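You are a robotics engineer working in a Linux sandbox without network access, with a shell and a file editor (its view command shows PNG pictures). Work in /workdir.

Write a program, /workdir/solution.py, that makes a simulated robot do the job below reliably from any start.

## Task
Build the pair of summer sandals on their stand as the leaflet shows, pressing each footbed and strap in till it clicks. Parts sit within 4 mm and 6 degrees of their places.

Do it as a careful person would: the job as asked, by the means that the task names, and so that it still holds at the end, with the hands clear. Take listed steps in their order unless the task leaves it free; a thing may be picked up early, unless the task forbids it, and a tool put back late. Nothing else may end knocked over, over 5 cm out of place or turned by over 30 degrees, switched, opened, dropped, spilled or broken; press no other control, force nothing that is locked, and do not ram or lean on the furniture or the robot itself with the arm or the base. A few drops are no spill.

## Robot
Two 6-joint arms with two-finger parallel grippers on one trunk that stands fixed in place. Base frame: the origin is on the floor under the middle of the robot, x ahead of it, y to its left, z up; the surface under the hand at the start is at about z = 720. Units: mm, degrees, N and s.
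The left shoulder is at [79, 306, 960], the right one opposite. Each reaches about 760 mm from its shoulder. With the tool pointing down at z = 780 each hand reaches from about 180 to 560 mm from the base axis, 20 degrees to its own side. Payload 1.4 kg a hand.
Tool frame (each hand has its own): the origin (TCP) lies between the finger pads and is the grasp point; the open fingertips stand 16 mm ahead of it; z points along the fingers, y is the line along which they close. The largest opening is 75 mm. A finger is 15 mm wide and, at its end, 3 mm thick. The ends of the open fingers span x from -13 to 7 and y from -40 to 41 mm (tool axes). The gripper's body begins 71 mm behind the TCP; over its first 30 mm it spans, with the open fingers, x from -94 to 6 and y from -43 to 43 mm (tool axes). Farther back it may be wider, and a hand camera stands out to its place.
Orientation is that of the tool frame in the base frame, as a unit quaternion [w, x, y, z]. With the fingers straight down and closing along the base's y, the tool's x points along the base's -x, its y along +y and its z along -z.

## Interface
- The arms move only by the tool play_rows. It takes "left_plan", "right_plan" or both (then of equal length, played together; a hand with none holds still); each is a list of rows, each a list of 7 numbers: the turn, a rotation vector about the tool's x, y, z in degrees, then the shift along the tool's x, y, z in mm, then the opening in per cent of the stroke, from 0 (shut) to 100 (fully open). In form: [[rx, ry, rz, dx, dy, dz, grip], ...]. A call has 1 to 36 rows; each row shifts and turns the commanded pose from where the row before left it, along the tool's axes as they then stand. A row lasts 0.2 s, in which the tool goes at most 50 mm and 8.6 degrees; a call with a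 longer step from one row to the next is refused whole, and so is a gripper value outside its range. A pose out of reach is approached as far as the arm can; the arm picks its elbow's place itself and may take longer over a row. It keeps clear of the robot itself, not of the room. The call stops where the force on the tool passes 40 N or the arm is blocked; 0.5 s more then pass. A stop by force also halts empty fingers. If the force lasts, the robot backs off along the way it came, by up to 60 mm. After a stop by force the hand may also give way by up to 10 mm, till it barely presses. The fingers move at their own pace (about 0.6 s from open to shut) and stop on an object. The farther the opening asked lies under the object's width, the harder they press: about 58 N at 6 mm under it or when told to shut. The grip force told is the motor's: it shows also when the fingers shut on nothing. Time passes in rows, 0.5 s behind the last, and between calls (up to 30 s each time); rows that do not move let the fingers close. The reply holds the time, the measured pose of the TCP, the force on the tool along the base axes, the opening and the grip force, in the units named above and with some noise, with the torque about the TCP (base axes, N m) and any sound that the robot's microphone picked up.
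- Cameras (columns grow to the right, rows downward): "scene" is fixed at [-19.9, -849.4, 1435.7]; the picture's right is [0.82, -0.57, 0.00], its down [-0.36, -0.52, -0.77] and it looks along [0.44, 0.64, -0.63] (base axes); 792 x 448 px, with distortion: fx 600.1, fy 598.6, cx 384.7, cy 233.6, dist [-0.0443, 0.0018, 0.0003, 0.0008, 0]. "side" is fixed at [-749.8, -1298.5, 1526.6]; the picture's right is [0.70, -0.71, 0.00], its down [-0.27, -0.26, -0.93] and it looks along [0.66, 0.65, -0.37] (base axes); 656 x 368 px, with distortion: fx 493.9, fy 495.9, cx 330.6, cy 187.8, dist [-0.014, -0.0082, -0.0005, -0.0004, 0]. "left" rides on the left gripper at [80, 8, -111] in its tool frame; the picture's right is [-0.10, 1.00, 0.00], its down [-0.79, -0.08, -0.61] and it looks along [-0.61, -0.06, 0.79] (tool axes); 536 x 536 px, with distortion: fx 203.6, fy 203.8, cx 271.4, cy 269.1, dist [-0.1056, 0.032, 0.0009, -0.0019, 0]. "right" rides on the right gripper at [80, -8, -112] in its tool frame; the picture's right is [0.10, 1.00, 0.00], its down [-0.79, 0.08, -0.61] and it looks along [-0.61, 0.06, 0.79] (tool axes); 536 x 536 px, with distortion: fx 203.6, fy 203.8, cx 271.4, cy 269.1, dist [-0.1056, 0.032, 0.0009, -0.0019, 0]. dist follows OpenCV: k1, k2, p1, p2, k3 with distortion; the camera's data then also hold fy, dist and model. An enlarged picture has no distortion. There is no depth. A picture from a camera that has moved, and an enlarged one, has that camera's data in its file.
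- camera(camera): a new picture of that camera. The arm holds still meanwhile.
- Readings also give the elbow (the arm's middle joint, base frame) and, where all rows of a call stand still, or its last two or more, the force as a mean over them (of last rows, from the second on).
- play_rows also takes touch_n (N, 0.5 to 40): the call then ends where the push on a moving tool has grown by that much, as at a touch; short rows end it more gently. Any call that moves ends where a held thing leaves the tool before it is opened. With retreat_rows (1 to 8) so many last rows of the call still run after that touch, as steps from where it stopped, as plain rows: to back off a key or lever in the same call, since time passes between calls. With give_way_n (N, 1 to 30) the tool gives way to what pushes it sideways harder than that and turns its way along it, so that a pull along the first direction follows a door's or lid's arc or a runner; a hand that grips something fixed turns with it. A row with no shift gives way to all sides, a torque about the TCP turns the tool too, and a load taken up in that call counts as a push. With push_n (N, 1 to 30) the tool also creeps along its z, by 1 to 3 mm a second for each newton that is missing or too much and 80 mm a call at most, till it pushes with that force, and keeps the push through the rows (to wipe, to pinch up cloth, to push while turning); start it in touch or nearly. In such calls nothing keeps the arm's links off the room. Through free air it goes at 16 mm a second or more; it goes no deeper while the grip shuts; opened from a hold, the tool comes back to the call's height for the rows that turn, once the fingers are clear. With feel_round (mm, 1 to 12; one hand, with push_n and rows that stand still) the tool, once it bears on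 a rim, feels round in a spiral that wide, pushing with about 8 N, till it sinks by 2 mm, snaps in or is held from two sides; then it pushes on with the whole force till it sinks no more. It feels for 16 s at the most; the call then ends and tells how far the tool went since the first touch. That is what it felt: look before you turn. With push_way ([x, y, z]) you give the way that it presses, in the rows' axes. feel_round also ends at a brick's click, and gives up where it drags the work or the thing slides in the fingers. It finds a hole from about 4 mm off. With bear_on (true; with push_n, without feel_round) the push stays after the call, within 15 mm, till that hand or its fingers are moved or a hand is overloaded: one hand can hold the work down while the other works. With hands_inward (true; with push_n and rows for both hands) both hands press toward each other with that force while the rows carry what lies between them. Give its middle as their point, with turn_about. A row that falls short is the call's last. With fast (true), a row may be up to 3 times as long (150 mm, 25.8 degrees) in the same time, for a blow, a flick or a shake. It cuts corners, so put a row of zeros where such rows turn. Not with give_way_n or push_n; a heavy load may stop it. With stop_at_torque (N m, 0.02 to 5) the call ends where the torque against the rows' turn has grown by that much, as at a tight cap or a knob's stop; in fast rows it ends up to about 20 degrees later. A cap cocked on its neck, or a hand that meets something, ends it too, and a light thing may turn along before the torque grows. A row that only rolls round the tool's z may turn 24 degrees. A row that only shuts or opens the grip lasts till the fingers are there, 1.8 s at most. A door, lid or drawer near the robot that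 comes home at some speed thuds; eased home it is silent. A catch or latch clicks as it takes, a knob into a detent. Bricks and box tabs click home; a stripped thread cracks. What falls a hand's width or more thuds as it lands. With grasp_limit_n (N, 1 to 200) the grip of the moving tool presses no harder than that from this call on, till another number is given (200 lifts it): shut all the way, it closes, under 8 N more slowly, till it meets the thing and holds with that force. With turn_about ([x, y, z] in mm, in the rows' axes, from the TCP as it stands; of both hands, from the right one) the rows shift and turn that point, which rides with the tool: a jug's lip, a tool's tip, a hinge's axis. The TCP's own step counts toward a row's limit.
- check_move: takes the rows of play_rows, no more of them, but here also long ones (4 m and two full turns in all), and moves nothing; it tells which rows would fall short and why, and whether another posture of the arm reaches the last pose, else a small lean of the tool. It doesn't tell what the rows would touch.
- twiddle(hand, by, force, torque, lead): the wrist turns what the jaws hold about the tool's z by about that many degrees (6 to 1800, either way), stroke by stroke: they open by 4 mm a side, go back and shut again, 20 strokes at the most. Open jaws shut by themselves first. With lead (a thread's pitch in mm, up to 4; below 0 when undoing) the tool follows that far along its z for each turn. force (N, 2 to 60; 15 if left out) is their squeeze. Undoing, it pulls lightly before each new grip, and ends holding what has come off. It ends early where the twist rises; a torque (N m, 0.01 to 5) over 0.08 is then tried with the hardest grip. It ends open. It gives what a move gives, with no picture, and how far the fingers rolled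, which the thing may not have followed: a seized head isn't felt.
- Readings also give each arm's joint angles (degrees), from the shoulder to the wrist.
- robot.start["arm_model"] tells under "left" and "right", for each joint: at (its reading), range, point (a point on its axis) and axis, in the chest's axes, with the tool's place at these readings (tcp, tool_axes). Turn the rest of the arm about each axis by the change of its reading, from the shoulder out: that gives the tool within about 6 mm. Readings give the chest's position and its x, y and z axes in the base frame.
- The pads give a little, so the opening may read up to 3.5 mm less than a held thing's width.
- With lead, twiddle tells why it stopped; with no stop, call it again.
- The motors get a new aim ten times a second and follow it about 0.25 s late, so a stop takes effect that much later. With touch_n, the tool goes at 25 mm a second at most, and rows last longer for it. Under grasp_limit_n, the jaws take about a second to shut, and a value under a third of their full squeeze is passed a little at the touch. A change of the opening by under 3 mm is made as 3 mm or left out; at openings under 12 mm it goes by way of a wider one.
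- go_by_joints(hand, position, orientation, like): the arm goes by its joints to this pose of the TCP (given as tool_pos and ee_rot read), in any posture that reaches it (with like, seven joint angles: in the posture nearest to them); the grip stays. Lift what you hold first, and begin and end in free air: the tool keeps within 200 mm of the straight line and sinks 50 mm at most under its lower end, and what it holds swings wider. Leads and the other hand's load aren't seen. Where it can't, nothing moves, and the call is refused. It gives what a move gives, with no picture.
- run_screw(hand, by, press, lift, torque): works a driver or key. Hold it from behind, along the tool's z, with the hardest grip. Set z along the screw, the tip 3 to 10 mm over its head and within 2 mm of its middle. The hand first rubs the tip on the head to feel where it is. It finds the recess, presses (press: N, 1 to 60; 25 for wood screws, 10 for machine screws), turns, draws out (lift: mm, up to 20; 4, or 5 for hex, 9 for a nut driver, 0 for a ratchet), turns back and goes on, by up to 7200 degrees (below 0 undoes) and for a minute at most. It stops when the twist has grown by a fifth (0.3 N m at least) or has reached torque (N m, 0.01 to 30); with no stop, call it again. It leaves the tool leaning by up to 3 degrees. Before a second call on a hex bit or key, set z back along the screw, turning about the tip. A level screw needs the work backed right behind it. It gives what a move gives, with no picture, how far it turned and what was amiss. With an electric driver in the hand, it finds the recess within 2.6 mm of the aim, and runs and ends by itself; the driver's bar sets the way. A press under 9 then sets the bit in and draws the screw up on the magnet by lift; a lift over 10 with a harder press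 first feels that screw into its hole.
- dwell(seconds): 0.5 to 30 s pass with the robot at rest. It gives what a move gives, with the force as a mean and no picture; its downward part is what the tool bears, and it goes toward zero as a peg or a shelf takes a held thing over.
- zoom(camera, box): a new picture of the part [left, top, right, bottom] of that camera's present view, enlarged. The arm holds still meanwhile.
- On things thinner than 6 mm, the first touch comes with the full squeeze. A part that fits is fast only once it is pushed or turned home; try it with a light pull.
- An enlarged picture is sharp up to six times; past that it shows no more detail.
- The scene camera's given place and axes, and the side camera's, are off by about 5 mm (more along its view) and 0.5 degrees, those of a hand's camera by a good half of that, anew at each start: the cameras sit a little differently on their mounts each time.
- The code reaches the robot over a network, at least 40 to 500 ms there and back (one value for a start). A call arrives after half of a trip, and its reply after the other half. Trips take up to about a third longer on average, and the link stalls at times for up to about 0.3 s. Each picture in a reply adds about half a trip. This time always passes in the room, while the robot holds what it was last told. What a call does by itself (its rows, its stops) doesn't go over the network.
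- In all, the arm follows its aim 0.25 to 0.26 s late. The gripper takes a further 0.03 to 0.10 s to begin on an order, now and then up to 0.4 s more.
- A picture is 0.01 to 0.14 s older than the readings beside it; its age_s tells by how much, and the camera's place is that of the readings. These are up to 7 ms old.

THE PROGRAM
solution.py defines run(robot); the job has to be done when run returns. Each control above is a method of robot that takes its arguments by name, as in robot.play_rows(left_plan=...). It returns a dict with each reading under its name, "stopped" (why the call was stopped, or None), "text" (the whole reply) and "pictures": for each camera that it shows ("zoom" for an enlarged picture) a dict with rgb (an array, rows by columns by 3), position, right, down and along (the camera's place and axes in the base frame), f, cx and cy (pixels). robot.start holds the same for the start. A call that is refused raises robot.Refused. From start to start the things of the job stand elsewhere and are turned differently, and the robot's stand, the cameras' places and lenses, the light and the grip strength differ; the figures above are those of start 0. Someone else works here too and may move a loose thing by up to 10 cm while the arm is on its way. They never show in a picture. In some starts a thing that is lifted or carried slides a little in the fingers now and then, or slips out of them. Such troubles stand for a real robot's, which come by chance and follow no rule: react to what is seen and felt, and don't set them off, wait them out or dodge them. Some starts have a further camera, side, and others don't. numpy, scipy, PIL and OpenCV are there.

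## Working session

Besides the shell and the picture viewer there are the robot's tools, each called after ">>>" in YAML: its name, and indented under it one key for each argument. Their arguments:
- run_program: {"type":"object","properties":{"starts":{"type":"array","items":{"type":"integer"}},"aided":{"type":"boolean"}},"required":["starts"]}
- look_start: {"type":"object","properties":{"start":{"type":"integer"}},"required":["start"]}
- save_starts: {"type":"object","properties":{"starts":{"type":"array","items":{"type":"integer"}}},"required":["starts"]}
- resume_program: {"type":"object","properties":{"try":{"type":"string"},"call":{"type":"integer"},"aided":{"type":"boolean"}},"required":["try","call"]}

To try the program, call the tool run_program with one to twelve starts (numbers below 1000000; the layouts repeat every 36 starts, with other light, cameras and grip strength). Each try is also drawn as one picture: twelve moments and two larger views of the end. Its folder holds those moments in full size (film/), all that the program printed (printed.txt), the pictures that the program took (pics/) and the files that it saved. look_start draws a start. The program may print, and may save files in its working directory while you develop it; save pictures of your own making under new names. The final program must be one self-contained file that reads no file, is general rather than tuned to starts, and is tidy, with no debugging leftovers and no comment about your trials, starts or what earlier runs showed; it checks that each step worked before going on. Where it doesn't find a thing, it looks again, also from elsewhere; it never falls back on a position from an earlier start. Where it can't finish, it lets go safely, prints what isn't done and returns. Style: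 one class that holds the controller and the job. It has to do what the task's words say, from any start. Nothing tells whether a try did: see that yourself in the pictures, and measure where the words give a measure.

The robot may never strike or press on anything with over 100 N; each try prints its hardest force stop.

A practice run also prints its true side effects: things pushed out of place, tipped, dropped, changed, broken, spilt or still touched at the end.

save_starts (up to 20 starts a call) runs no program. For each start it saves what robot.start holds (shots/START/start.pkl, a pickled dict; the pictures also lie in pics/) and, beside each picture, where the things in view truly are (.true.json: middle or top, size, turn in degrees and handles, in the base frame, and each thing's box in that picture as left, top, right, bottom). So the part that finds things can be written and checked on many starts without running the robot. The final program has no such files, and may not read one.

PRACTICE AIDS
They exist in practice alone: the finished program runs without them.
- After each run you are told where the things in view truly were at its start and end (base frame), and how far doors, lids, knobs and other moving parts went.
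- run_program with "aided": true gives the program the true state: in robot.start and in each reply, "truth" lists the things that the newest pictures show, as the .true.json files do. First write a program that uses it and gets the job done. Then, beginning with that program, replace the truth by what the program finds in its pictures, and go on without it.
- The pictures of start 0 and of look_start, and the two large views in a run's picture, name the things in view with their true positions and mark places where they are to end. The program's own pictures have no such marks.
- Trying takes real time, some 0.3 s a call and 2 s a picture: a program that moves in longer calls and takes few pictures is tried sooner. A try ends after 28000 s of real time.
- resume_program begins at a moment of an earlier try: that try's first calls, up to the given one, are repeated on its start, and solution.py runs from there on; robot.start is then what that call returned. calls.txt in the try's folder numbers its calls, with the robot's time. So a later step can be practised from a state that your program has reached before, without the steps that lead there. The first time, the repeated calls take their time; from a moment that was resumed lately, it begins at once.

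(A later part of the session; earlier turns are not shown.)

>>> run_program:
  starts: [34,18,24,32,33,35,3,25,13,21]
  aided: true

```text
start 34: the program ran to its end; ended at 3145 s after 1641 calls; force stops 0; side effects: floral shorts was pushed out of place; picture: runs/026_start34/film.png
truly, at the start (base frame, mm): sandal stand middle [360.0, -100.0, 740.0], turned -90.0 degrees; left cork platform middle [390.0, 110.0, 741.0], turned -90.0 degrees; right cork platform middle [390.0, -311.0, 741.0], turned -90.0 degrees; left footbed middle [390.0, -437.0, 735.0], turned -90.0 degrees; red toe strap middle [339.0, -599.0, 730.0], turned -60.0 degrees; white middle strap middle [255.0, 350.0, 738.0], turned -180.0 degrees; blue instep strap middle [220.0, -355.0, 773.0], turned -90.0 degrees; right footbed middle [386.0, 241.0, 735.0], turned 89.0 degrees; red toe strap middle [400.0, 318.0, 755.0], turned 0.0 degrees; white middle strap middle [475.0, -586.0, 730.0], turned 15.0 degrees; blue instep strap middle [220.0, 155.0, 773.0], turned -90.0 degrees; floral shorts middle [309.0, 468.0, 753.0], its own corners (two of the hem, then the upper outer ends) [[299.0, 423.0, 721.0], [428.0, 432.0, 721.0], [428.0, 536.0, 726.0], [279.0, 562.0, 722.0]], the middle of its top edge [385.0, 489.0, 721.0], 18% lying open; teal felt board middle [355.0, -100.0, 728.0], turned -90.0 degrees
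truly, at the end (base frame, mm): sandal stand middle [360.0, -100.0, 740.0], turned -90.0 degrees; left cork platform middle [360.0, -37.0, 755.0], turned -90.0 degrees; right cork platform middle [355.0, -161.0, 755.0], turned -89.0 degrees; left footbed middle [360.0, -37.0, 769.0], turned -89.0 degrees; red toe strap middle [436.0, -156.0, 775.0], turned 91.0 degrees; white middle strap middle [394.0, -162.0, 783.0], turned 91.0 degrees; blue instep strap middle [220.0, -355.0, 773.0], turned -90.0 degrees; right footbed middle [355.0, -160.0, 769.0], turned -88.0 degrees; red toe strap middle [440.0, -40.0, 775.0], turned -90.0 degrees; white middle strap middle [398.0, -35.0, 783.0], turned 90.0 degrees; blue instep strap middle [447.0, 173.0, 747.0], turned -165.0 degrees
[209] Trying again: the left platform slipped out of the fingers
[349] Trying again: the left footbed slipped out of the fingers
[478] Trying again: the red strap slipped out of the fingers
[585] Trying again: a pose is out of the left arm's reach
[802] Trying again: the white strap slipped out of the fingers
[846] Trying again: the white strap isn't where it was
[975] Trying again: the white strap can't be put down as it is held
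[1030] Trying again: no free way for the left arm
[1176] Trying again: the blue strap doesn't go in
[1190] Trying again: the left arm is held up
[1214] Trying again: the left arm is held up
[1288] Trying again: the left arm is held up
[1299] Trying again: the left platform isn't where it was
[1641] Stopping: can't find the left platform
[1641] Not done: blue strap (left sandal), blue strap (right sandal), the last check

start 18: the program ran to its end; ended at 1375 s after 831 calls; force stops 0; side effects: none; picture: runs/026_start18/film.png
truly, at the start (base frame, mm): sandal stand middle [401.0, -2.0, 740.0], turned -89.0 degrees; left cork platform middle [427.0, 209.0, 741.0], turned -89.0 degrees; right cork platform middle [435.0, -212.0, 741.0], turned -89.0 degrees; left footbed middle [437.0, -339.0, 735.0], turned -89.0 degrees; red toe strap middle [460.0, -468.0, 735.0], turned 101.0 degrees; white middle strap middle [269.0, 393.0, 739.0], turned 6.0 degrees; blue instep strap middle [265.0, -260.0, 773.0], turned -89.0 degrees; right footbed middle [461.0, 336.0, 735.0], turned -91.0 degrees; red toe strap middle [433.0, 417.0, 755.0], turned 1.0 degrees; white middle strap middle [267.0, -483.0, 730.0], turned 174.0 degrees; blue instep strap middle [256.0, 250.0, 773.0], turned -89.0 degrees; teal felt board middle [396.0, -2.0, 728.0], turned -89.0 degrees; leaflet middle [707.0, 40.0, 853.0], turned -92.0 degrees
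truly, at the end (base frame, mm): sandal stand middle [401.0, -2.0, 740.0], turned -89.0 degrees; left cork platform middle [400.0, 61.0, 755.0], turned -89.0 degrees; right cork platform middle [403.0, -63.0, 755.0], turned -89.0 degrees; left footbed middle [400.0, 60.0, 769.0], turned -89.0 degrees; red toe strap middle [483.0, -58.0, 775.0], turned 91.0 degrees; white middle strap middle [441.0, -65.0, 783.0], turned 92.0 degrees; blue instep strap middle [395.0, -69.0, 793.0], turned -89.0 degrees; right footbed middle [403.0, -63.0, 769.0], turned -89.0 degrees; red toe strap middle [481.0, 58.0, 775.0], turned -89.0 degrees; white middle strap middle [438.0, 63.0, 783.0], turned 91.0 degrees; blue instep strap middle [392.0, 66.0, 793.0], turned -89.0 degrees; floral shorts middle [359.0, 569.0, 754.0], its own corners (two of the hem, then the upper outer ends) [[349.0, 523.0, 721.0], [478.0, 532.0, 721.0], [478.0, 636.0, 725.0], [329.0, 662.0, 722.0]], the middle of its top edge [435.0, 589.0, 721.0], 18% lying open
[149] Trying again: the right platform slipped out of the fingers
[528] Trying again: the fingers missed the white strap
[736] Trying again: the blue strap slipped out of the fingers
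[831] Both sandals are built.

start 24: the program ran to its end; ended at 1668 s after 843 calls; force stops 0; side effects: none; picture: runs/026_start24/film.png
truly, at the start (base frame, mm): sandal stand middle [427.0, -25.0, 740.0], turned -88.0 degrees; left cork platform middle [451.0, 186.0, 741.0], turned -88.0 degrees; right cork platform middle [463.0, -235.0, 741.0], turned -88.0 degrees; left footbed middle [466.0, -362.0, 735.0], turned -88.0 degrees; red toe strap middle [290.0, -505.0, 736.0], turned -57.0 degrees; white middle strap middle [340.0, 410.0, 739.0], turned 11.0 degrees; blue instep strap middle [294.0, -284.0, 773.0], turned -88.0 degrees; right footbed middle [448.0, 312.0, 735.0], turned -88.0 degrees; red toe strap middle [456.0, 393.0, 755.0], turned 2.0 degrees; white middle strap middle [395.0, -486.0, 736.0], turned 100.0 degrees; blue instep strap middle [280.0, 226.0, 773.0], turned -88.0 degrees; floral shorts middle [359.0, 569.0, 754.0], its own corners (two of the hem, then the upper outer ends) [[349.0, 523.0, 721.0], [478.0, 532.0, 721.0], [478.0, 636.0, 725.0], [329.0, 662.0, 722.0]], the middle of its top edge [435.0, 589.0, 721.0], 18% lying open
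truly, at the end (base frame, mm): sandal stand middle [427.0, -25.0, 740.0], turned -88.0 degrees; left cork platform middle [425.0, 36.0, 755.0], turned -89.0 degrees; right cork platform middle [429.0, -87.0, 755.0], turned -88.0 degrees; left footbed middle [425.0, 36.0, 769.0], turned -89.0 degrees; red toe strap middle [510.0, -81.0, 775.0], turned 92.0 degrees; white middle strap middle [468.0, -88.0, 783.0], turned 92.0 degrees; blue instep strap middle [422.0, -93.0, 793.0], turned -88.0 degrees; right footbed middle [429.0, -87.0, 769.0], turned -88.0 degrees; red toe strap middle [506.0, 35.0, 775.0], turned -89.0 degrees; white middle strap middle [463.0, 39.0, 783.0], turned 91.0 degrees; blue instep strap middle [417.0, 42.0, 793.0], turned -89.0 degrees; floral shorts middle [359.0, 569.0, 754.0], its own corners (two of the hem, then the upper outer ends) [[349.0, 523.0, 721.0], [478.0, 532.0, 721.0], [478.0, 636.0, 725.0], [329.0, 662.0, 722.0]], the middle of its top edge [435.0, 589.0, 721.0], 18% lying open
[250] Trying again: the right footbed slipped out of the fingers
[843] Both sandals are built.

start 32: the program ran to its end; ended at 1570 s after 928 calls; force stops 0; side effects: none; picture: runs/026_start32/film.png
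truly, at the start (base frame, mm): sandal stand middle [461.0, -111.0, 740.0], turned -90.0 degrees; left cork platform middle [492.0, 99.0, 741.0], turned -90.0 degrees; right cork platform middle [490.0, -322.0, 741.0], turned -90.0 degrees; left footbed middle [490.0, -448.0, 735.0], turned -90.0 degrees; red toe strap middle [543.0, -536.0, 739.0], turned -170.0 degrees; white middle strap middle [306.0, 270.0, 737.0], turned 174.0 degrees; blue instep strap middle [320.0, -366.0, 773.0], turned -90.0 degrees; right footbed middle [493.0, 226.0, 735.0], turned -90.0 degrees; red toe strap middle [588.0, 334.0, 736.0], turned 93.0 degrees; white middle strap middle [318.0, -478.0, 739.0], turned 83.0 degrees; blue instep strap middle [322.0, 144.0, 773.0], turned -90.0 degrees; floral shorts middle [409.0, 469.0, 754.0], its own corners (two of the hem, then the upper outer ends) [[399.0, 423.0, 721.0], [528.0, 432.0, 721.0], [528.0, 536.0, 725.0], [379.0, 562.0, 722.0]], the middle of its top edge [485.0, 489.0, 721.0], 18% lying open; teal felt board middle [456.0, -111.0, 728.0], turned -90.0 degrees
truly, at the end (base frame, mm): sandal stand middle [461.0, -111.0, 740.0], turned -90.0 degrees; left cork platform middle [461.0, -49.0, 755.0], turned -90.0 degrees; right cork platform middle [461.0, -175.0, 755.0], turned -90.0 degrees; left footbed middle [461.0, -50.0, 769.0], turned -90.0 degrees; red toe strap middle [541.0, -53.0, 775.0], turned 90.0 degrees; white middle strap middle [500.0, -176.0, 783.0], turned 90.0 degrees; blue instep strap middle [454.0, -180.0, 793.0], turned 90.0 degrees; right footbed middle [461.0, -174.0, 769.0], turned -90.0 degrees; red toe strap middle [542.0, -171.0, 775.0], turned 90.0 degrees; white middle strap middle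 [499.0, -47.0, 783.0], turned 89.0 degrees; blue instep strap middle [454.0, -43.0, 793.0], turned -91.0 degrees; floral shorts middle [409.0, 469.0, 754.0], its own corners (two of the hem, then the upper outer ends) [[399.0, 423.0, 721.0], [528.0, 432.0, 721.0], [528.0, 536.0, 725.0], [379.0, 562.0, 722.0]], the middle of its top edge [485.0, 489.0, 721.0], 18% lying open
[371] Trying again: the red strap slipped out of the fingers
[493] Trying again: the red strap slipped out of the fingers
[928] Both sandals are built.

start 33: the program ran to its end; ended at 1555 s after 940 calls; force stops 0; side effects: none; picture: runs/026_start33/film.png
truly, at the start (base frame, mm): sandal stand middle [526.0, -94.0, 740.0], turned -88.0 degrees; left cork platform middle [549.0, 117.0, 741.0], turned -88.0 degrees; right cork platform middle [563.0, -304.0, 741.0], turned -88.0 degrees; left footbed middle [567.0, -430.0, 735.0], turned -88.0 degrees; red toe strap middle [647.0, -553.0, 735.0], turned -23.0 degrees; white middle strap middle [344.0, 292.0, 736.0], turned 156.0 degrees; blue instep strap middle [395.0, -354.0, 773.0], turned -88.0 degrees; right footbed middle [545.0, 244.0, 735.0], turned -88.0 degrees; red toe strap middle [552.0, 325.0, 755.0], turned 2.0 degrees; white middle strap middle [415.0, -539.0, 738.0], turned -27.0 degrees; blue instep strap middle [378.0, 156.0, 773.0], turned -88.0 degrees; floral shorts middle [459.0, 469.0, 754.0], its own corners (two of the hem, then the upper outer ends) [[449.0, 423.0, 721.0], [578.0, 432.0, 721.0], [578.0, 536.0, 725.0], [429.0, 562.0, 722.0]], the middle of its top edge [535.0, 489.0, 721.0], 18% lying open
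truly, at the end (base frame, mm): sandal stand middle [526.0, -94.0, 740.0], turned -88.0 degrees; left cork platform middle [525.0, -32.0, 755.0], turned -89.0 degrees; right cork platform middle [529.0, -156.0, 755.0], turned -88.0 degrees; left footbed middle [525.0, -32.0, 769.0], turned -89.0 degrees; red toe strap middle [606.0, -34.0, 775.0], turned 91.0 degrees; white middle strap middle [568.0, -156.0, 783.0], turned 92.0 degrees; blue instep strap middle [522.0, -162.0, 793.0], turned -87.0 degrees; right footbed middle [529.0, -156.0, 769.0], turned -88.0 degrees; red toe strap middle [609.0, -149.0, 775.0], turned -87.0 degrees; white middle strap middle [564.0, -29.0, 783.0], turned 91.0 degrees; blue instep strap middle [518.0, -27.0, 793.0], turned -88.0 degrees; floral shorts middle [459.0, 469.0, 754.0], its own corners (two of the hem, then the upper outer ends) [[449.0, 423.0, 721.0], [578.0, 432.0, 721.0], [578.0, 536.0, 725.0], [429.0, 562.0, 722.0]], the middle of its top edge [535.0, 489.0, 721.0], 18% lying open
[261] Trying again: the right footbed slipped out of the fingers
[823] Trying again: the blue strap slipped out of the fingers
[940] Both sandals are built.

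start 35: the program ran to its end; ended at 1760 s after 1013 calls; force stops 0; side effects: none; picture: runs/026_start35/film.png
truly, at the start (base frame, mm): sandal stand middle [500.0, -47.0, 740.0], turned -89.0 degrees; left cork platform middle [527.0, 164.0, 741.0], turned -89.0 degrees; right cork platform middle [533.0, -257.0, 741.0], turned -89.0 degrees; left footbed middle [534.0, -383.0, 735.0], turned -89.0 degrees; red toe strap middle [570.0, -558.0, 730.0], turned 109.0 degrees; white middle strap middle [391.0, 386.0, 740.0], turned 151.0 degrees; blue instep strap middle [363.0, -304.0, 773.0], turned -89.0 degrees; right footbed middle [525.0, 291.0, 735.0], turned -89.0 degrees; red toe strap middle [550.0, 366.0, 739.0], turned -14.0 degrees; white middle strap middle [466.0, -512.0, 736.0], turned 103.0 degrees; blue instep strap middle [356.0, 206.0, 773.0], turned -89.0 degrees; floral shorts middle [459.0, 519.0, 753.0], its own corners (two of the hem, then the upper outer ends) [[449.0, 473.0, 721.0], [578.0, 482.0, 721.0], [578.0, 586.0, 725.0], [429.0, 612.0, 722.0]], the middle of its top edge [535.0, 539.0, 721.0], 18% lying open; teal felt board middle [495.0, -47.0, 728.0], turned -89.0 degrees
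truly, at the end (base frame, mm): sandal stand middle [500.0, -47.0, 740.0], turned -89.0 degrees; left cork platform middle [499.0, 15.0, 755.0], turned -89.0 degrees; right cork platform middle [501.0, -109.0, 755.0], turned -89.0 degrees; left footbed middle [499.0, 14.0, 769.0], turned -89.0 degrees; red toe strap middle [581.0, -104.0, 775.0], turned 90.0 degrees; white middle strap middle [539.0, -110.0, 783.0], turned 91.0 degrees; blue instep strap middle [493.0, -115.0, 793.0], turned 91.0 degrees; right footbed middle [501.0, -109.0, 769.0], turned -89.0 degrees; red toe strap middle [580.0, 12.0, 775.0], turned 91.0 degrees; white middle strap middle [538.0, 17.0, 783.0], turned 91.0 degrees; blue instep strap middle [492.0, 20.0, 793.0], turned -89.0 degrees; floral shorts middle [459.0, 517.0, 752.0], its own corners (two of the hem, then the upper outer ends) [[449.0, 473.0, 721.0], [579.0, 483.0, 721.0], [576.0, 587.0, 726.0], [429.0, 612.0, 722.0]], the middle of its top edge [535.0, 538.0, 721.0], 18% lying open
[147] Trying again: the left platform slipped out of the fingers
[268] Trying again: the right footbed slipped out of the fingers
[292] Trying again: the right footbed isn't where it was
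[432] Trying again: the left footbed slipped out of the fingers
[1013] Both sandals are built.

start 3: the program ran to its end; ended at 1629 s after 877 calls; force stops 0; side effects: none; picture: runs/026_start3/film.png
truly, at the start (base frame, mm): sandal stand middle [510.0, 0.0, 740.0], turned -90.0 degrees; left cork platform middle [540.0, 210.0, 741.0], turned -90.0 degrees; right cork platform middle [540.0, -211.0, 741.0], turned -90.0 degrees; left footbed middle [540.0, -337.0, 735.0], turned -90.0 degrees; red toe strap middle [595.0, -486.0, 733.0], turned 50.0 degrees; white middle strap middle [344.0, 425.0, 735.0], turned -143.0 degrees; blue instep strap middle [370.0, -255.0, 773.0], turned -90.0 degrees; right footbed middle [540.0, 337.0, 735.0], turned -90.0 degrees; red toe strap middle [608.0, 409.0, 739.0], turned -178.0 degrees; white middle strap middle [458.0, -441.0, 736.0], turned 72.0 degrees; blue instep strap middle [370.0, 255.0, 773.0], turned -90.0 degrees; floral shorts middle [459.0, 569.0, 754.0], its own corners (two of the hem, then the upper outer ends) [[449.0, 523.0, 721.0], [578.0, 532.0, 721.0], [578.0, 636.0, 725.0], [429.0, 662.0, 722.0]], the middle of its top edge [535.0, 589.0, 721.0], 18% lying open
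truly, at the end (base frame, mm): sandal stand middle [510.0, 0.0, 740.0], turned -90.0 degrees; left cork platform middle [511.0, 62.0, 755.0], turned -91.0 degrees; right cork platform middle [510.0, -62.0, 755.0], turned -90.0 degrees; left footbed middle [511.0, 62.0, 769.0], turned -91.0 degrees; red toe strap middle [591.0, 57.0, 775.0], turned 89.0 degrees; white middle strap middle [549.0, -64.0, 783.0], turned 90.0 degrees; blue instep strap middle [503.0, -67.0, 793.0], turned -90.0 degrees; right footbed middle [510.0, -61.0, 769.0], turned -90.0 degrees; red toe strap middle [591.0, -58.0, 775.0], turned 89.0 degrees; white middle strap middle [549.0, 64.0, 783.0], turned 89.0 degrees; blue instep strap middle [504.0, 68.0, 793.0], turned -91.0 degrees; floral shorts middle [459.0, 569.0, 753.0], its own corners (two of the hem, then the upper outer ends) [[449.0, 523.0, 721.0], [578.0, 532.0, 721.0], [578.0, 636.0, 725.0], [429.0, 662.0, 722.0]], the middle of its top edge [535.0, 589.0, 721.0], 18% lying open
[394] Trying again: the red strap slipped out of the fingers
[416] Trying again: the red strap isn't where it was
[877] Both sandals are built.

start 25: the program ran to its end; ended at 1302 s after 790 calls; force stops 0; side effects: none; picture: runs/026_start25/film.png
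truly, at the start (base frame, mm): sandal stand middle [460.0, 0.0, 740.0], turned -90.0 degrees; left cork platform middle [490.0, 210.0, 741.0], turned -90.0 degrees; right cork platform middle [490.0, -211.0, 741.0], turned -90.0 degrees; left footbed middle [490.0, -337.0, 735.0], turned -90.0 degrees; red toe strap middle [409.0, -430.0, 736.0], turned 67.0 degrees; white middle strap middle [313.0, 387.0, 739.0], turned 163.0 degrees; blue instep strap middle [320.0, -255.0, 773.0], turned -90.0 degrees; right footbed middle [490.0, 337.0, 735.0], turned -90.0 degrees; red toe strap middle [398.0, 438.0, 739.0], turned -12.0 degrees; white middle strap middle [502.0, -512.0, 730.0], turned 100.0 degrees; blue instep strap middle [320.0, 255.0, 773.0], turned -90.0 degrees; floral shorts middle [409.0, 569.0, 754.0], its own corners (two of the hem, then the upper outer ends) [[399.0, 523.0, 721.0], [528.0, 532.0, 721.0], [528.0, 636.0, 725.0], [379.0, 662.0, 722.0]], the middle of its top edge [485.0, 589.0, 721.0], 18% lying open
truly, at the end (base frame, mm): sandal stand middle [460.0, 0.0, 740.0], turned -90.0 degrees; left cork platform middle [460.0, 62.0, 755.0], turned -90.0 degrees; right cork platform middle [459.0, -63.0, 755.0], turned -90.0 degrees; left footbed middle [460.0, 61.0, 769.0], turned -90.0 degrees; red toe strap middle [541.0, 58.0, 775.0], turned 89.0 degrees; white middle strap middle [498.0, -65.0, 783.0], turned 90.0 degrees; blue instep strap middle [452.0, -68.0, 793.0], turned -90.0 degrees; right footbed middle [459.0, -62.0, 769.0], turned -90.0 degrees; red toe strap middle [540.0, -59.0, 775.0], turned 90.0 degrees; white middle strap middle [499.0, 63.0, 783.0], turned 90.0 degrees; blue instep strap middle [453.0, 67.0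, 793.0], turned -90.0 degrees; floral shorts middle [409.0, 568.0, 753.0], its own corners (two of the hem, then the upper outer ends) [[399.0, 523.0, 721.0], [529.0, 532.0, 721.0], [527.0, 636.0, 726.0], [379.0, 662.0, 722.0]], the middle of its top edge [485.0, 589.0, 721.0], 18% lying open
[790] Both sandals are built.

start 13: the program ran to its end; ended at 1562 s after 900 calls; force stops 0; side effects: none; picture: runs/026_start13/film.png
truly, at the start (base frame, mm): sandal stand middle [497.0, -71.0, 740.0], turned -91.0 degrees; left cork platform middle [532.0, 139.0, 741.0], turned -91.0 degrees; right cork platform middle [522.0, -282.0, 741.0], turned -91.0 degrees; left footbed middle [519.0, -408.0, 735.0], turned -91.0 degrees; red toe strap middle [536.0, -529.0, 735.0], turned -85.0 degrees; white middle strap middle [314.0, 311.0, 733.0], turned -41.0 degrees; blue instep strap middle [351.0, -322.0, 773.0], turned -91.0 degrees; right footbed middle [535.0, 265.0, 735.0], turned -91.0 degrees; red toe strap middle [598.0, 362.0, 740.0], turned -153.0 degrees; white middle strap middle [334.0, -527.0, 730.0], turned -29.0 degrees; blue instep strap middle [363.0, 188.0, 773.0], turned -91.0 degrees; teal felt board middle [492.0, -71.0, 728.0], turned -91.0 degrees
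truly, at the end (base frame, mm): sandal stand middle [497.0, -71.0, 740.0], turned -91.0 degrees; left cork platform middle [499.0, -10.0, 755.0], turned -91.0 degrees; right cork platform middle [495.0, -133.0, 755.0], turned -92.0 degrees; left footbed middle [499.0, -10.0, 769.0], turned -91.0 degrees; red toe strap middle [580.0, -15.0, 775.0], turned 89.0 degrees; white middle strap middle [533.0, -137.0, 783.0], turned -93.0 degrees; blue instep strap middle [487.0, -139.0, 793.0], turned 88.0 degrees; right footbed middle [495.0, -133.0, 769.0], turned -92.0 degrees; red toe strap middle [576.0, -133.0, 775.0], turned 88.0 degrees; white middle strap middle [538.0, -8.0, 783.0], turned 89.0 degrees; blue instep strap middle [492.0, -4.0, 793.0], turned -91.0 degrees; floral shorts middle [459.0, 519.0, 754.0], its own corners (two of the hem, then the upper outer ends) [[449.0, 473.0, 721.0], [578.0, 482.0, 721.0], [578.0, 586.0, 725.0], [429.0, 612.0, 722.0]], the middle of its top edge [535.0, 539.0, 721.0], 18% lying open
[395] Trying again: the red strap isn't where it was
[557] Trying again: the white strap slipped out of the fingers
[802] Trying again: the blue strap slipped out of the fingers
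[900] Both sandals are built.

start 21: the program ran to its end; ended at 1776 s after 945 calls; force stops 0; side effects: none; picture: runs/026_start21/film.png
truly, at the start (base frame, mm): sandal stand middle [460.0, -100.0, 740.0], turned -90.0 degrees; left cork platform middle [490.0, 110.0, 741.0], turned -90.0 degrees; right cork platform middle [490.0, -311.0, 741.0], turned -90.0 degrees; left footbed middle [490.0, -437.0, 735.0], turned -90.0 degrees; red toe strap middle [521.0, -612.0, 730.0], turned -29.0 degrees; white middle strap middle [312.0, 250.0, 737.0], turned 7.0 degrees; blue instep strap middle [320.0, -355.0, 773.0], turned -90.0 degrees; right footbed middle [490.0, 237.0, 735.0], turned -90.0 degrees; red toe strap middle [448.0, 331.0, 740.0], turned 64.0 degrees; white middle strap middle [354.0, -581.0, 730.0], turned -2.0 degrees; blue instep strap middle [320.0, 155.0, 773.0], turned -90.0 degrees; floral shorts middle [409.0, 469.0, 753.0], its own corners (two of the hem, then the upper outer ends) [[399.0, 423.0, 721.0], [528.0, 432.0, 721.0], [528.0, 536.0, 725.0], [379.0, 562.0, 722.0]], the middle of its top edge [485.0, 489.0, 721.0], 18% lying open; teal felt board middle [455.0, -100.0, 728.0], turned -90.0 degrees
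truly, at the end (base frame, mm): sandal stand middle [460.0, -100.0, 740.0], turned -90.0 degrees; left cork platform middle [460.0, -37.0, 755.0], turned -89.0 degrees; right cork platform middle [460.0, -162.0, 755.0], turned -90.0 degrees; left footbed middle [460.0, -37.0, 769.0], turned -90.0 degrees; red toe strap middle [541.0, -39.0, 775.0], turned 91.0 degrees; white middle strap middle [498.0, -164.0, 783.0], turned 91.0 degrees; blue instep strap middle [452.0, -168.0, 793.0], turned 90.0 degrees; right footbed middle [460.0, -162.0, 769.0], turned -90.0 degrees; red toe strap middle [540.0, -158.0, 775.0], turned 90.0 degrees; white middle strap middle [498.0, -34.0, 783.0], turned 91.0 degrees; blue instep strap middle [452.0, -31.0, 793.0], turned -89.0 degrees; floral shorts middle [409.0, 466.0, 752.0], its own corners (two of the hem, then the upper outer ends) [[399.0, 423.0, 721.0], [530.0, 432.0, 721.0], [527.0, 536.0, 726.0], [379.0, 562.0, 722.0]], the middle of its top edge [485.0, 488.0, 721.0], 19% lying open
[343] Trying again: the right footbed doesn't go in
[873] Trying again: the left arm fell short
[945] Both sandals are built.
```

```bash
cd /workdir; cat src/c_vision.py
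```

```text
# ----------------------------------------------------------------------------- fitting shapes to pictures

COLOURS = np.array([(64, 92, 99), (152, 125, 95), (170, 138, 96), (104, 82, 64), (180, 152, 115), (150, 148, 140),
                    (195, 165, 118), (125, 98, 42), (255, 235, 150), (150, 38, 48), (180, 180, 177), (48, 62, 125),
                    (46, 46, 46), (120, 115, 110)])
# Brightness and two hues from logarithms of red, green and blue. Shade changes the first, so it counts little.
TONE_AXES = np.array([[0.13, 0.13, 0.13], [0.7, 0, -0.7], [-0.5, 1.0, -0.5]], np.float32)


def tones(rgb):
    return np.log(np.asarray(rgb, np.float32) + 14) @ TONE_AXES.T


PALETTE = tones(COLOURS)


def picture(data):
    """What is kept of a picture; pure black stands for parts that weren't seen."""
    unseen = cv2.morphologyEx((data["rgb"].max(2) == 0).astype(np.uint8), cv2.MORPH_OPEN, np.ones((9, 9)))
    return Record(tones=tones(data["rgb"]), f=data["f"], centre=np.array([data["cx"], data["cy"]]) - 0.5,
                  seen=np.pad(cv2.dilate(unseen, np.ones((7, 7)))[2:-2, 2:-2] == 0, 2), slopes={})


def lens_matrix(data):
    return np.array([[data["f"], 0, data["cx"] - 0.5], [0, data.get("fy", data["f"]), data["cy"] - 0.5], [0, 0, 1]])


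def pixels(pic, points):
    return points[..., :2] / np.maximum(points[..., 2:], 5) * pic.f + pic.centre


def lookup(image, uv):
    u = np.clip(uv[..., 0] + 0.5, 0, image.shape[1] - 1).astype(np.int32)
    v = np.clip(uv[..., 1] + 0.5, 0, image.shape[0] - 1).astype(np.int32)
    return image.reshape((-1,) + image.shape[2:]).take(v * image.shape[1] + u, axis=0)


def crossways(points, tangents):
    """The normals, in the picture, of edges given in the camera's frame."""
    along = unit(tangents[..., :2] - points[..., :2] / np.maximum(points[..., 2:], 5) * tangents[..., 2:])
    return np.stack([along[..., 1], -along[..., 0]], -1)


def visible_edges(pic, shape, Z, around):
    """The edges that a shape at Z shows among the things around it, with the change of tone to expect."""
    own = placed(shape, Z)
    scene = join([own, around])
    sight = np.cross(own.tangents, unit(own.points))
    index = np.nonzero(lookup(pic.seen, pixels(pic, own.points)) & (norm(sight, axis=1) > 0.3))[0]
    points, aside = own.points[index], 0.15 * unit(sight[index])
    (depth_a, stuff_a, normal_a), (depth_b, stuff_b, normal_b) = (cast(scene, unit(points + s * aside)) for s in (1, -1))
    contrast = PALETTE[stuff_a] - PALETTE[stuff_b]
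    signed = (norm(contrast, axis=1) > 0.17) & (stuff_a != OTHER) & (stuff_b != OTHER)
    drawn = signed | (stuff_a != stuff_b) | (np.abs(depth_a - depth_b) > 6) | ((normal_a * normal_b).sum(1) < 0.5)
    keep = drawn & (np.abs(np.minimum(depth_a, depth_b) - norm(points, axis=1)) < 1.5)
    contrast = np.where(signed[:, None], unit(contrast), (1, 0, 0))
    return Record(points=shape.points[index[keep]], tangents=shape.tangents[index[keep]], signed=signed[keep],
                  contrast=contrast[keep].astype(np.float32), weights=np.where(signed[keep], 1, 0.35))


def edge_scores(pic, edges, poses, blur):
    """For each pose, how much of the edges lies on changes of tone that run their way."""
    if blur not in pic.slopes:
        soft = cv2.GaussianBlur(pic.tones, (0, 0), blur) * (blur * 0.3)
        pic.slopes[blur] = np.stack([cv2.Sobel(soft, -1, 1, 0), cv2.Sobel(soft, -1, 0, 1)], -1, dtype=np.float16)
    pick = slice(None, None, len(edges.points) // 200 + 1)
    points = apply(poses, edges.points[pick]).astype(np.float32)
    normals = crossways(points, (edges.tangents[pick] @ np.swapaxes(poses[:, :3, :3], 1, 2)).astype(np.float32))
    uv = pixels(pic, points)
    slope = (lookup(pic.slopes[blur], uv) * edges.contrast[pick, :, None]).sum(2)
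    across = slope[..., 0] * normals[..., 0] + slope[..., 1] * normals[..., 1]
    along = np.abs(slope[..., 0] * normals[..., 1] - slope[..., 1] * normals[..., 0])
    across = np.where(edges.signed[pick], across, np.abs(across))
    fits = np.maximum(across - along, 0) / (np.abs(across) + along + np.where(edges.signed[pick], 0.06, 0.03))
    return (fits * lookup(pic.seen, uv)) @ edges.weights[pick] / edges.weights[pick].sum()


def find_edges(pic, edges, Z, reach):
    """Where each edge point shows in the picture, up to about reach pixels off; its normal; how clear it is."""
    points = apply(Z, edges.points)
    uv, normals = pixels(pic, points), crossways(points, edges.tangents @ Z[:3, :3].T)
    offsets = np.arange(-2 * reach - 2, 2 * reach + 2.1, 0.5)
    soft, profiles = cv2.GaussianBlur(pic.tones, (0, 0), 0.8), 0
    for aside in (-3, -1.5, 0, 1.5, 3):
        grid = (uv + aside * normals[:, ::-1] * (1, -1))[:, None] + offsets[:, None] * normals[:, None]
        profiles += cv2.remap(soft, grid.astype(np.float32), None, cv2.INTER_LINEAR, borderMode=cv2.BORDER_REPLICATE)
    slopes = np.gradient(np.einsum("nkc,nc->nk", profiles / 5, edges.contrast), 0.5, axis=1)
    slopes = np.where(edges.signed[:, None], slopes, np.abs(slopes))
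    before, here, after = slopes[:, :-2], slopes[:, 1:-1], slopes[:, 2:]
    peaks = np.where((here >= before) & (here > after), np.maximum(here, 0), 0)
    best = np.arange(len(uv)), (peaks * np.exp(-0.5 * (offsets[1:-1] / reach) ** 2)).argmax(1)
    vertex = 0.25 * (before - after)[best] / np.minimum((before - 2 * here + after)[best], -1e-9)
    clear = np.clip((peaks[best] - 0.006) / np.where(edges.signed, 0.02, 0.012), 0, 1)
    return uv + (offsets[1:-1][best[1]] + np.clip(vertex, -0.25, 0.25))[:, None] * normals, normals, clear


def search(pic, edges, Z, covariance, rng):
    """The best fitting pose near Z, by sampling ever more finely round the best ones so far."""
    root = np.linalg.cholesky(covariance)
    draws = rng.normal(size=(1200, 6))
    draws[0] = 0
    shifts = pixels(pic, apply(Z @ step(draws[:60] @ root.T), edges.points[::5]))
    spread = np.sqrt(((shifts - shifts[0]) ** 2).sum(-1).mean())
    for blur in (12, 8, 6, 4, 3, 2, 1.5):
        if blur <= max(spread * 0.6, 2):
            scores = edge_scores(pic, edges, Z @ step(draws @ root.T), blur) - 0.003 * (draws ** 2).sum(1)
            best = draws[np.argsort(-scores)[:16]]
            scatter = rng.normal(size=(320, 6)) * min(0.5, 1.3 * blur / spread)
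            mixes = (best[rng.integers(16, size=320)] - best[rng.integers(16, size=320)]) * rng.random((320, 1)) ** 2
            draws = np.concatenate([best, np.repeat(best, 20, 0) + scatter * rng.random((320, 1)) + mixes])
    return Z @ step(best[0] @ root.T)


def fit(pic, shape, guess, covariance, around, rng):
    """Fits a shape's pose in the camera's frame. Gives the pose, what the picture tells of it, and a quality."""
    results = []
    while len(results) < 3 and not any(result.quality > 0.8 for result in results):
        results.append(fit_once(pic, shape, guess, covariance, around, rng))
    return max(results, key=lambda result: result.quality)


def fit_once(pic, shape, guess, covariance, around, rng):
    Z, prior = guess, inv(covariance)
    edges = visible_edges(pic, shape, Z, around)
    if edges.weights.sum() > 12:
        Z = search(pic, edges, Z, covariance, rng)
    for reach in (4, 2.5, 1.5):
        edges = visible_edges(pic, shape, Z, around) if reach > 2 else edges
        if edges.weights.sum() <= 12:
            return Record(Z=guess, quality=0.0, count=0)
        found, normals, clear = find_edges(pic, edges, Z, reach)
        noise = np.hypot(0.5, 0.2 * pic.f / apply(Z, edges.points)[:, 2])
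        share = min(1, 40 / edges.weights.sum())
        for _ in range(4):
            misses = ((pixels(pic, apply(Z @ step(1e-3 * np.eye(7, 6, -1)), edges.points)) - found) * normals).sum(-1)
            miss, slopes = misses[0] / noise, (misses[1:] - misses[0]) / 1e-3 / noise
            weights = share * edges.weights * clear / (1 + (miss * 2 / reach) ** 2) ** 2
            information, pull = (slopes * weights) @ slopes.T, -(slopes * weights) @ miss
            change = np.linalg.solve(information + prior, pull - prior @ numbers(inv(guess) @ Z))
            Z = Z @ step(change)
    quality = (edges.weights * clear * np.exp(-0.5 * (miss / 1.5) ** 2)).sum() / edges.weights.sum()
    return Record(Z=Z, information=information, pull=pull - information @ change, quality=quality,
                  count=edges.weights.sum())


# ----------------------------------------------------------------------------- finding things in views from above

MAP_CORNER, MAP_SIZE = np.array([760, 720]), (630, 1440)
MAP_PLACES = (MAP_CORNER - np.moveaxis(np.indices(MAP_SIZE), 0, 2)).astype(np.float32)
WIDE = Record(f=400, centre=np.array([500, 600]), seen=np.pad(np.ones((800, 1000), bool), 1))
NOTHING = block(0, 0, [(-20, 1, 1), (-10, 1, 1)], OTHER)


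def bump(near, spread):
    """A bell round a place, over the pixels of a view from above."""
    return np.exp(-0.5 * (((MAP_PLACES - near) / spread) ** 2).sum(2))


def disc(size):
    return cv2.getStructuringElement(cv2.MORPH_ELLIPSE, (size, size))


def covered(view, corners, border):
    """The pixels of a view that cells with these corners cover."""
    mask = np.zeros(MAP_SIZE, np.uint8)
    for outline in np.clip(pixels(view, apply(inv(view.camera), corners)), -5000, 5000):
        cv2.fillConvexPoly(mask, cv2.convexHull(outline.astype(np.int32)), 1)
    return cv2.dilate(mask, disc(border)) > 0


def likeness(view, material):
    """How well each pixel's colour suits a material."""
    spread = {RED: (0.3, 0.25, 0.25), BLUE: (0.3, 0.2, 0.1), WHITE: (0.25, 0.11, 0.06), FELT: (0.25, 0.13, 0.07)}
    misses = (view.tones - PALETTE[material]) / np.float32(spread.get(material, (0.25, 0.2, 0.08)))
    return np.exp(-0.5 * (misses ** 2).sum(2)) * view.seen


def patches(view, material, gaps, least):
    """Where a view shows a material, with narrow gaps filled and narrow parts left out."""
    mask = cv2.medianBlur((likeness(view, material) > 0.25).astype(np.uint8), 5)
    return cv2.morphologyEx(cv2.morphologyEx(mask, cv2.MORPH_CLOSE, disc(gaps)), cv2.MORPH_OPEN, disc(least)) > 0


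def felt_pose(votes):
    """The pose of the board whose felt takes in most of the votes in a view from above."""
    options = []
    for yaw in range(-12, 13):
        turn = cv2.getRotationMatrix2D((MAP_SIZE[1] / 2, MAP_SIZE[0] / 2), -yaw, 1)
        sums = cv2.blur(cv2.warpAffine(votes, turn, MAP_SIZE[::-1]), (870, 320), borderType=cv2.BORDER_CONSTANT)
        _, best, _, place = cv2.minMaxLoc(sums)
        options.append((best, yaw, MAP_CORNER - (cv2.invertAffineTransform(turn) @ (*place, 1))[::-1]))
    _, yaw, place = max(options)
    return at(*place, FELT_Z) @ turned(z=yaw - 90)


def edge_field(view, blur):
    """The strength and the doubled direction of the edges near each pixel, as complex numbers."""
    if ("field", blur) not in view.slopes:
        soft = cv2.GaussianBlur(view.tones * np.float32([1.6, 1, 1]), (0, 0), 0.8)
        slopes = (cv2.Sobel(soft, -1, 1, 0) + 1j * cv2.Sobel(soft, -1, 0, 1)) / 8 * view.seen[..., None]
        doubled = (slopes ** 2).sum(2)
        parts = cv2.GaussianBlur(np.dstack([doubled.real, doubled.imag, np.abs(doubled)]).astype(np.float32), (0, 0), blur)
        view.slopes["field", blur] = (parts[..., 0] + 1j * parts[..., 1]) / (parts[..., 2] + 0.0006 / blur)
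    return view.slopes["field", blur]


def distinct(poses, rating, count, gap):
    """The indices of the best rated poses that differ from each other by more than gap."""
    order = np.argsort(-rating)[:3000]
    marks = np.c_[poses[order, :2, 3], 40 * poses[order, :3, 2], 60 * np.abs(poses[order, :3, 0])]
    chosen, free = [], np.ones(len(order), bool)
    while free.any() and len(chosen) < count:
        chosen.append(free.argmax())
        free &= (norm(marks - marks[chosen[-1]], axis=1) > gap) | (poses[order, :2, 1] @ poses[order[chosen[-1]], :2, 1] < -0.5)
    return order[chosen]


def proposals(view, thing, attitudes, floors, region, rng, count=3):
    """Likely poses of a thing in a region of a view, found by laying its top edges on those in the picture."""
    colour = likeness(view, thing.material) * region
    colours = {blur: cv2.blur(cv2.dilate(colour, disc(2 * blur + 1)), (2 * blur + 1,) * 2) for blur in (3, 2, 1)}
    odds = np.cumsum(np.abs(edge_field(view, 1)) ** 2 * colours[2] ** 3 + 1e-9, dtype=float)
    skin, found = thing.shape.centres[thing.shape.materials == thing.material], []

    def rate(poses, blur):
        Z = (inv(view.camera) @ poses).astype(np.float32)
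        points = apply(Z, rim.points[some]).astype(np.float32)
        normals = crossways(points, (rim.tangents[some] @ np.swapaxes(Z[:, :3, :3], 1, 2)).astype(np.float32))
        agreement = (lookup(edge_field(view, blur), pixels(view, points)) * (normals[..., 0] - 1j * normals[..., 1]) ** 2).real
        return np.maximum(agreement.mean(1), 0) * lookup(colours[blur], pixels(view, apply(Z, skin))).mean(1)

    for attitude in attitudes if odds[-1] > 20 else ():
        rim = visible_edges(WIDE, thing.shape, at(z=420) @ turned(x=180) @ attitude, NOTHING)
        some, pick = np.linspace(0, len(rim.points) - 1, 48).astype(int), rng.integers(len(rim.points), size=15000)
        v, u = np.unravel_index(np.searchsorted(odds, rng.random(len(pick)) * odds[-1]), MAP_SIZE)
        points, tangents = apply(attitude, rim.points)[pick], (rim.tangents @ attitude[:3, :3].T)[pick]
        yaws = rng.choice((0, 180), len(u)) - np.degrees(
            np.angle(edge_field(view, 2)[v, u]) / 2 + np.arctan2(tangents[:, 1], tangents[:, 0]))
        depths = view.camera[2, 3] - points[:, 2] - rng.choice(floors, len(u))
        rays = np.c_[(np.c_[u, v] - view.centre) / view.f, np.ones(len(u))] * depths[:, None]
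        poses = at(*apply(view.camera, rays).T) @ turned(z=yaws) @ at(*-points.T) @ attitude
        for blur, size, kept in ((3, 1, 120), (3, 0.7, 60), (2, 0.5, 40), (2, 0.3, 25), (1, 0.2, 15), (1, 0, count)):
            rating = rate(poses, blur)
            best = distinct(poses, rating, kept, 14 + 20 * (1 - size))
            poses, rating = poses[best], rating[best]
            if size:
                jolts = rng.normal(size=(len(poses), 30, 6)) * size * thing.wobble
                jolts[:, 0] = 0
                centres = at(*poses[:, :3, 3].T)[:, None]
                poses = (centres @ step(jolts) @ inv(centres) @ poses[:, None]).reshape(-1, 4, 4)
        found += zip(rating, poses)
    found.sort(key=lambda entry: -entry[0])
    return [T for score, T in found[:8] if score > max(0.12, 0.6 * found[0][0])]


# The least quality of a fit where a thing is expected, where it is searched for, and to prove that it is found.
GOOD_FIT = {"fingers": 0.4, "board": 0.3, "stand": 0.45, "platform": 0.35, "footbed": 0.4, "strap": 0.4}
SURE_FIT = {"stand": 0.6, "platform": 0.45, "footbed": 0.72, "strap": 0.4}
PROVEN_FIT = {"stand": 0.6, "platform": 0.48, "footbed": 0.6, "strap": 0.62}
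```

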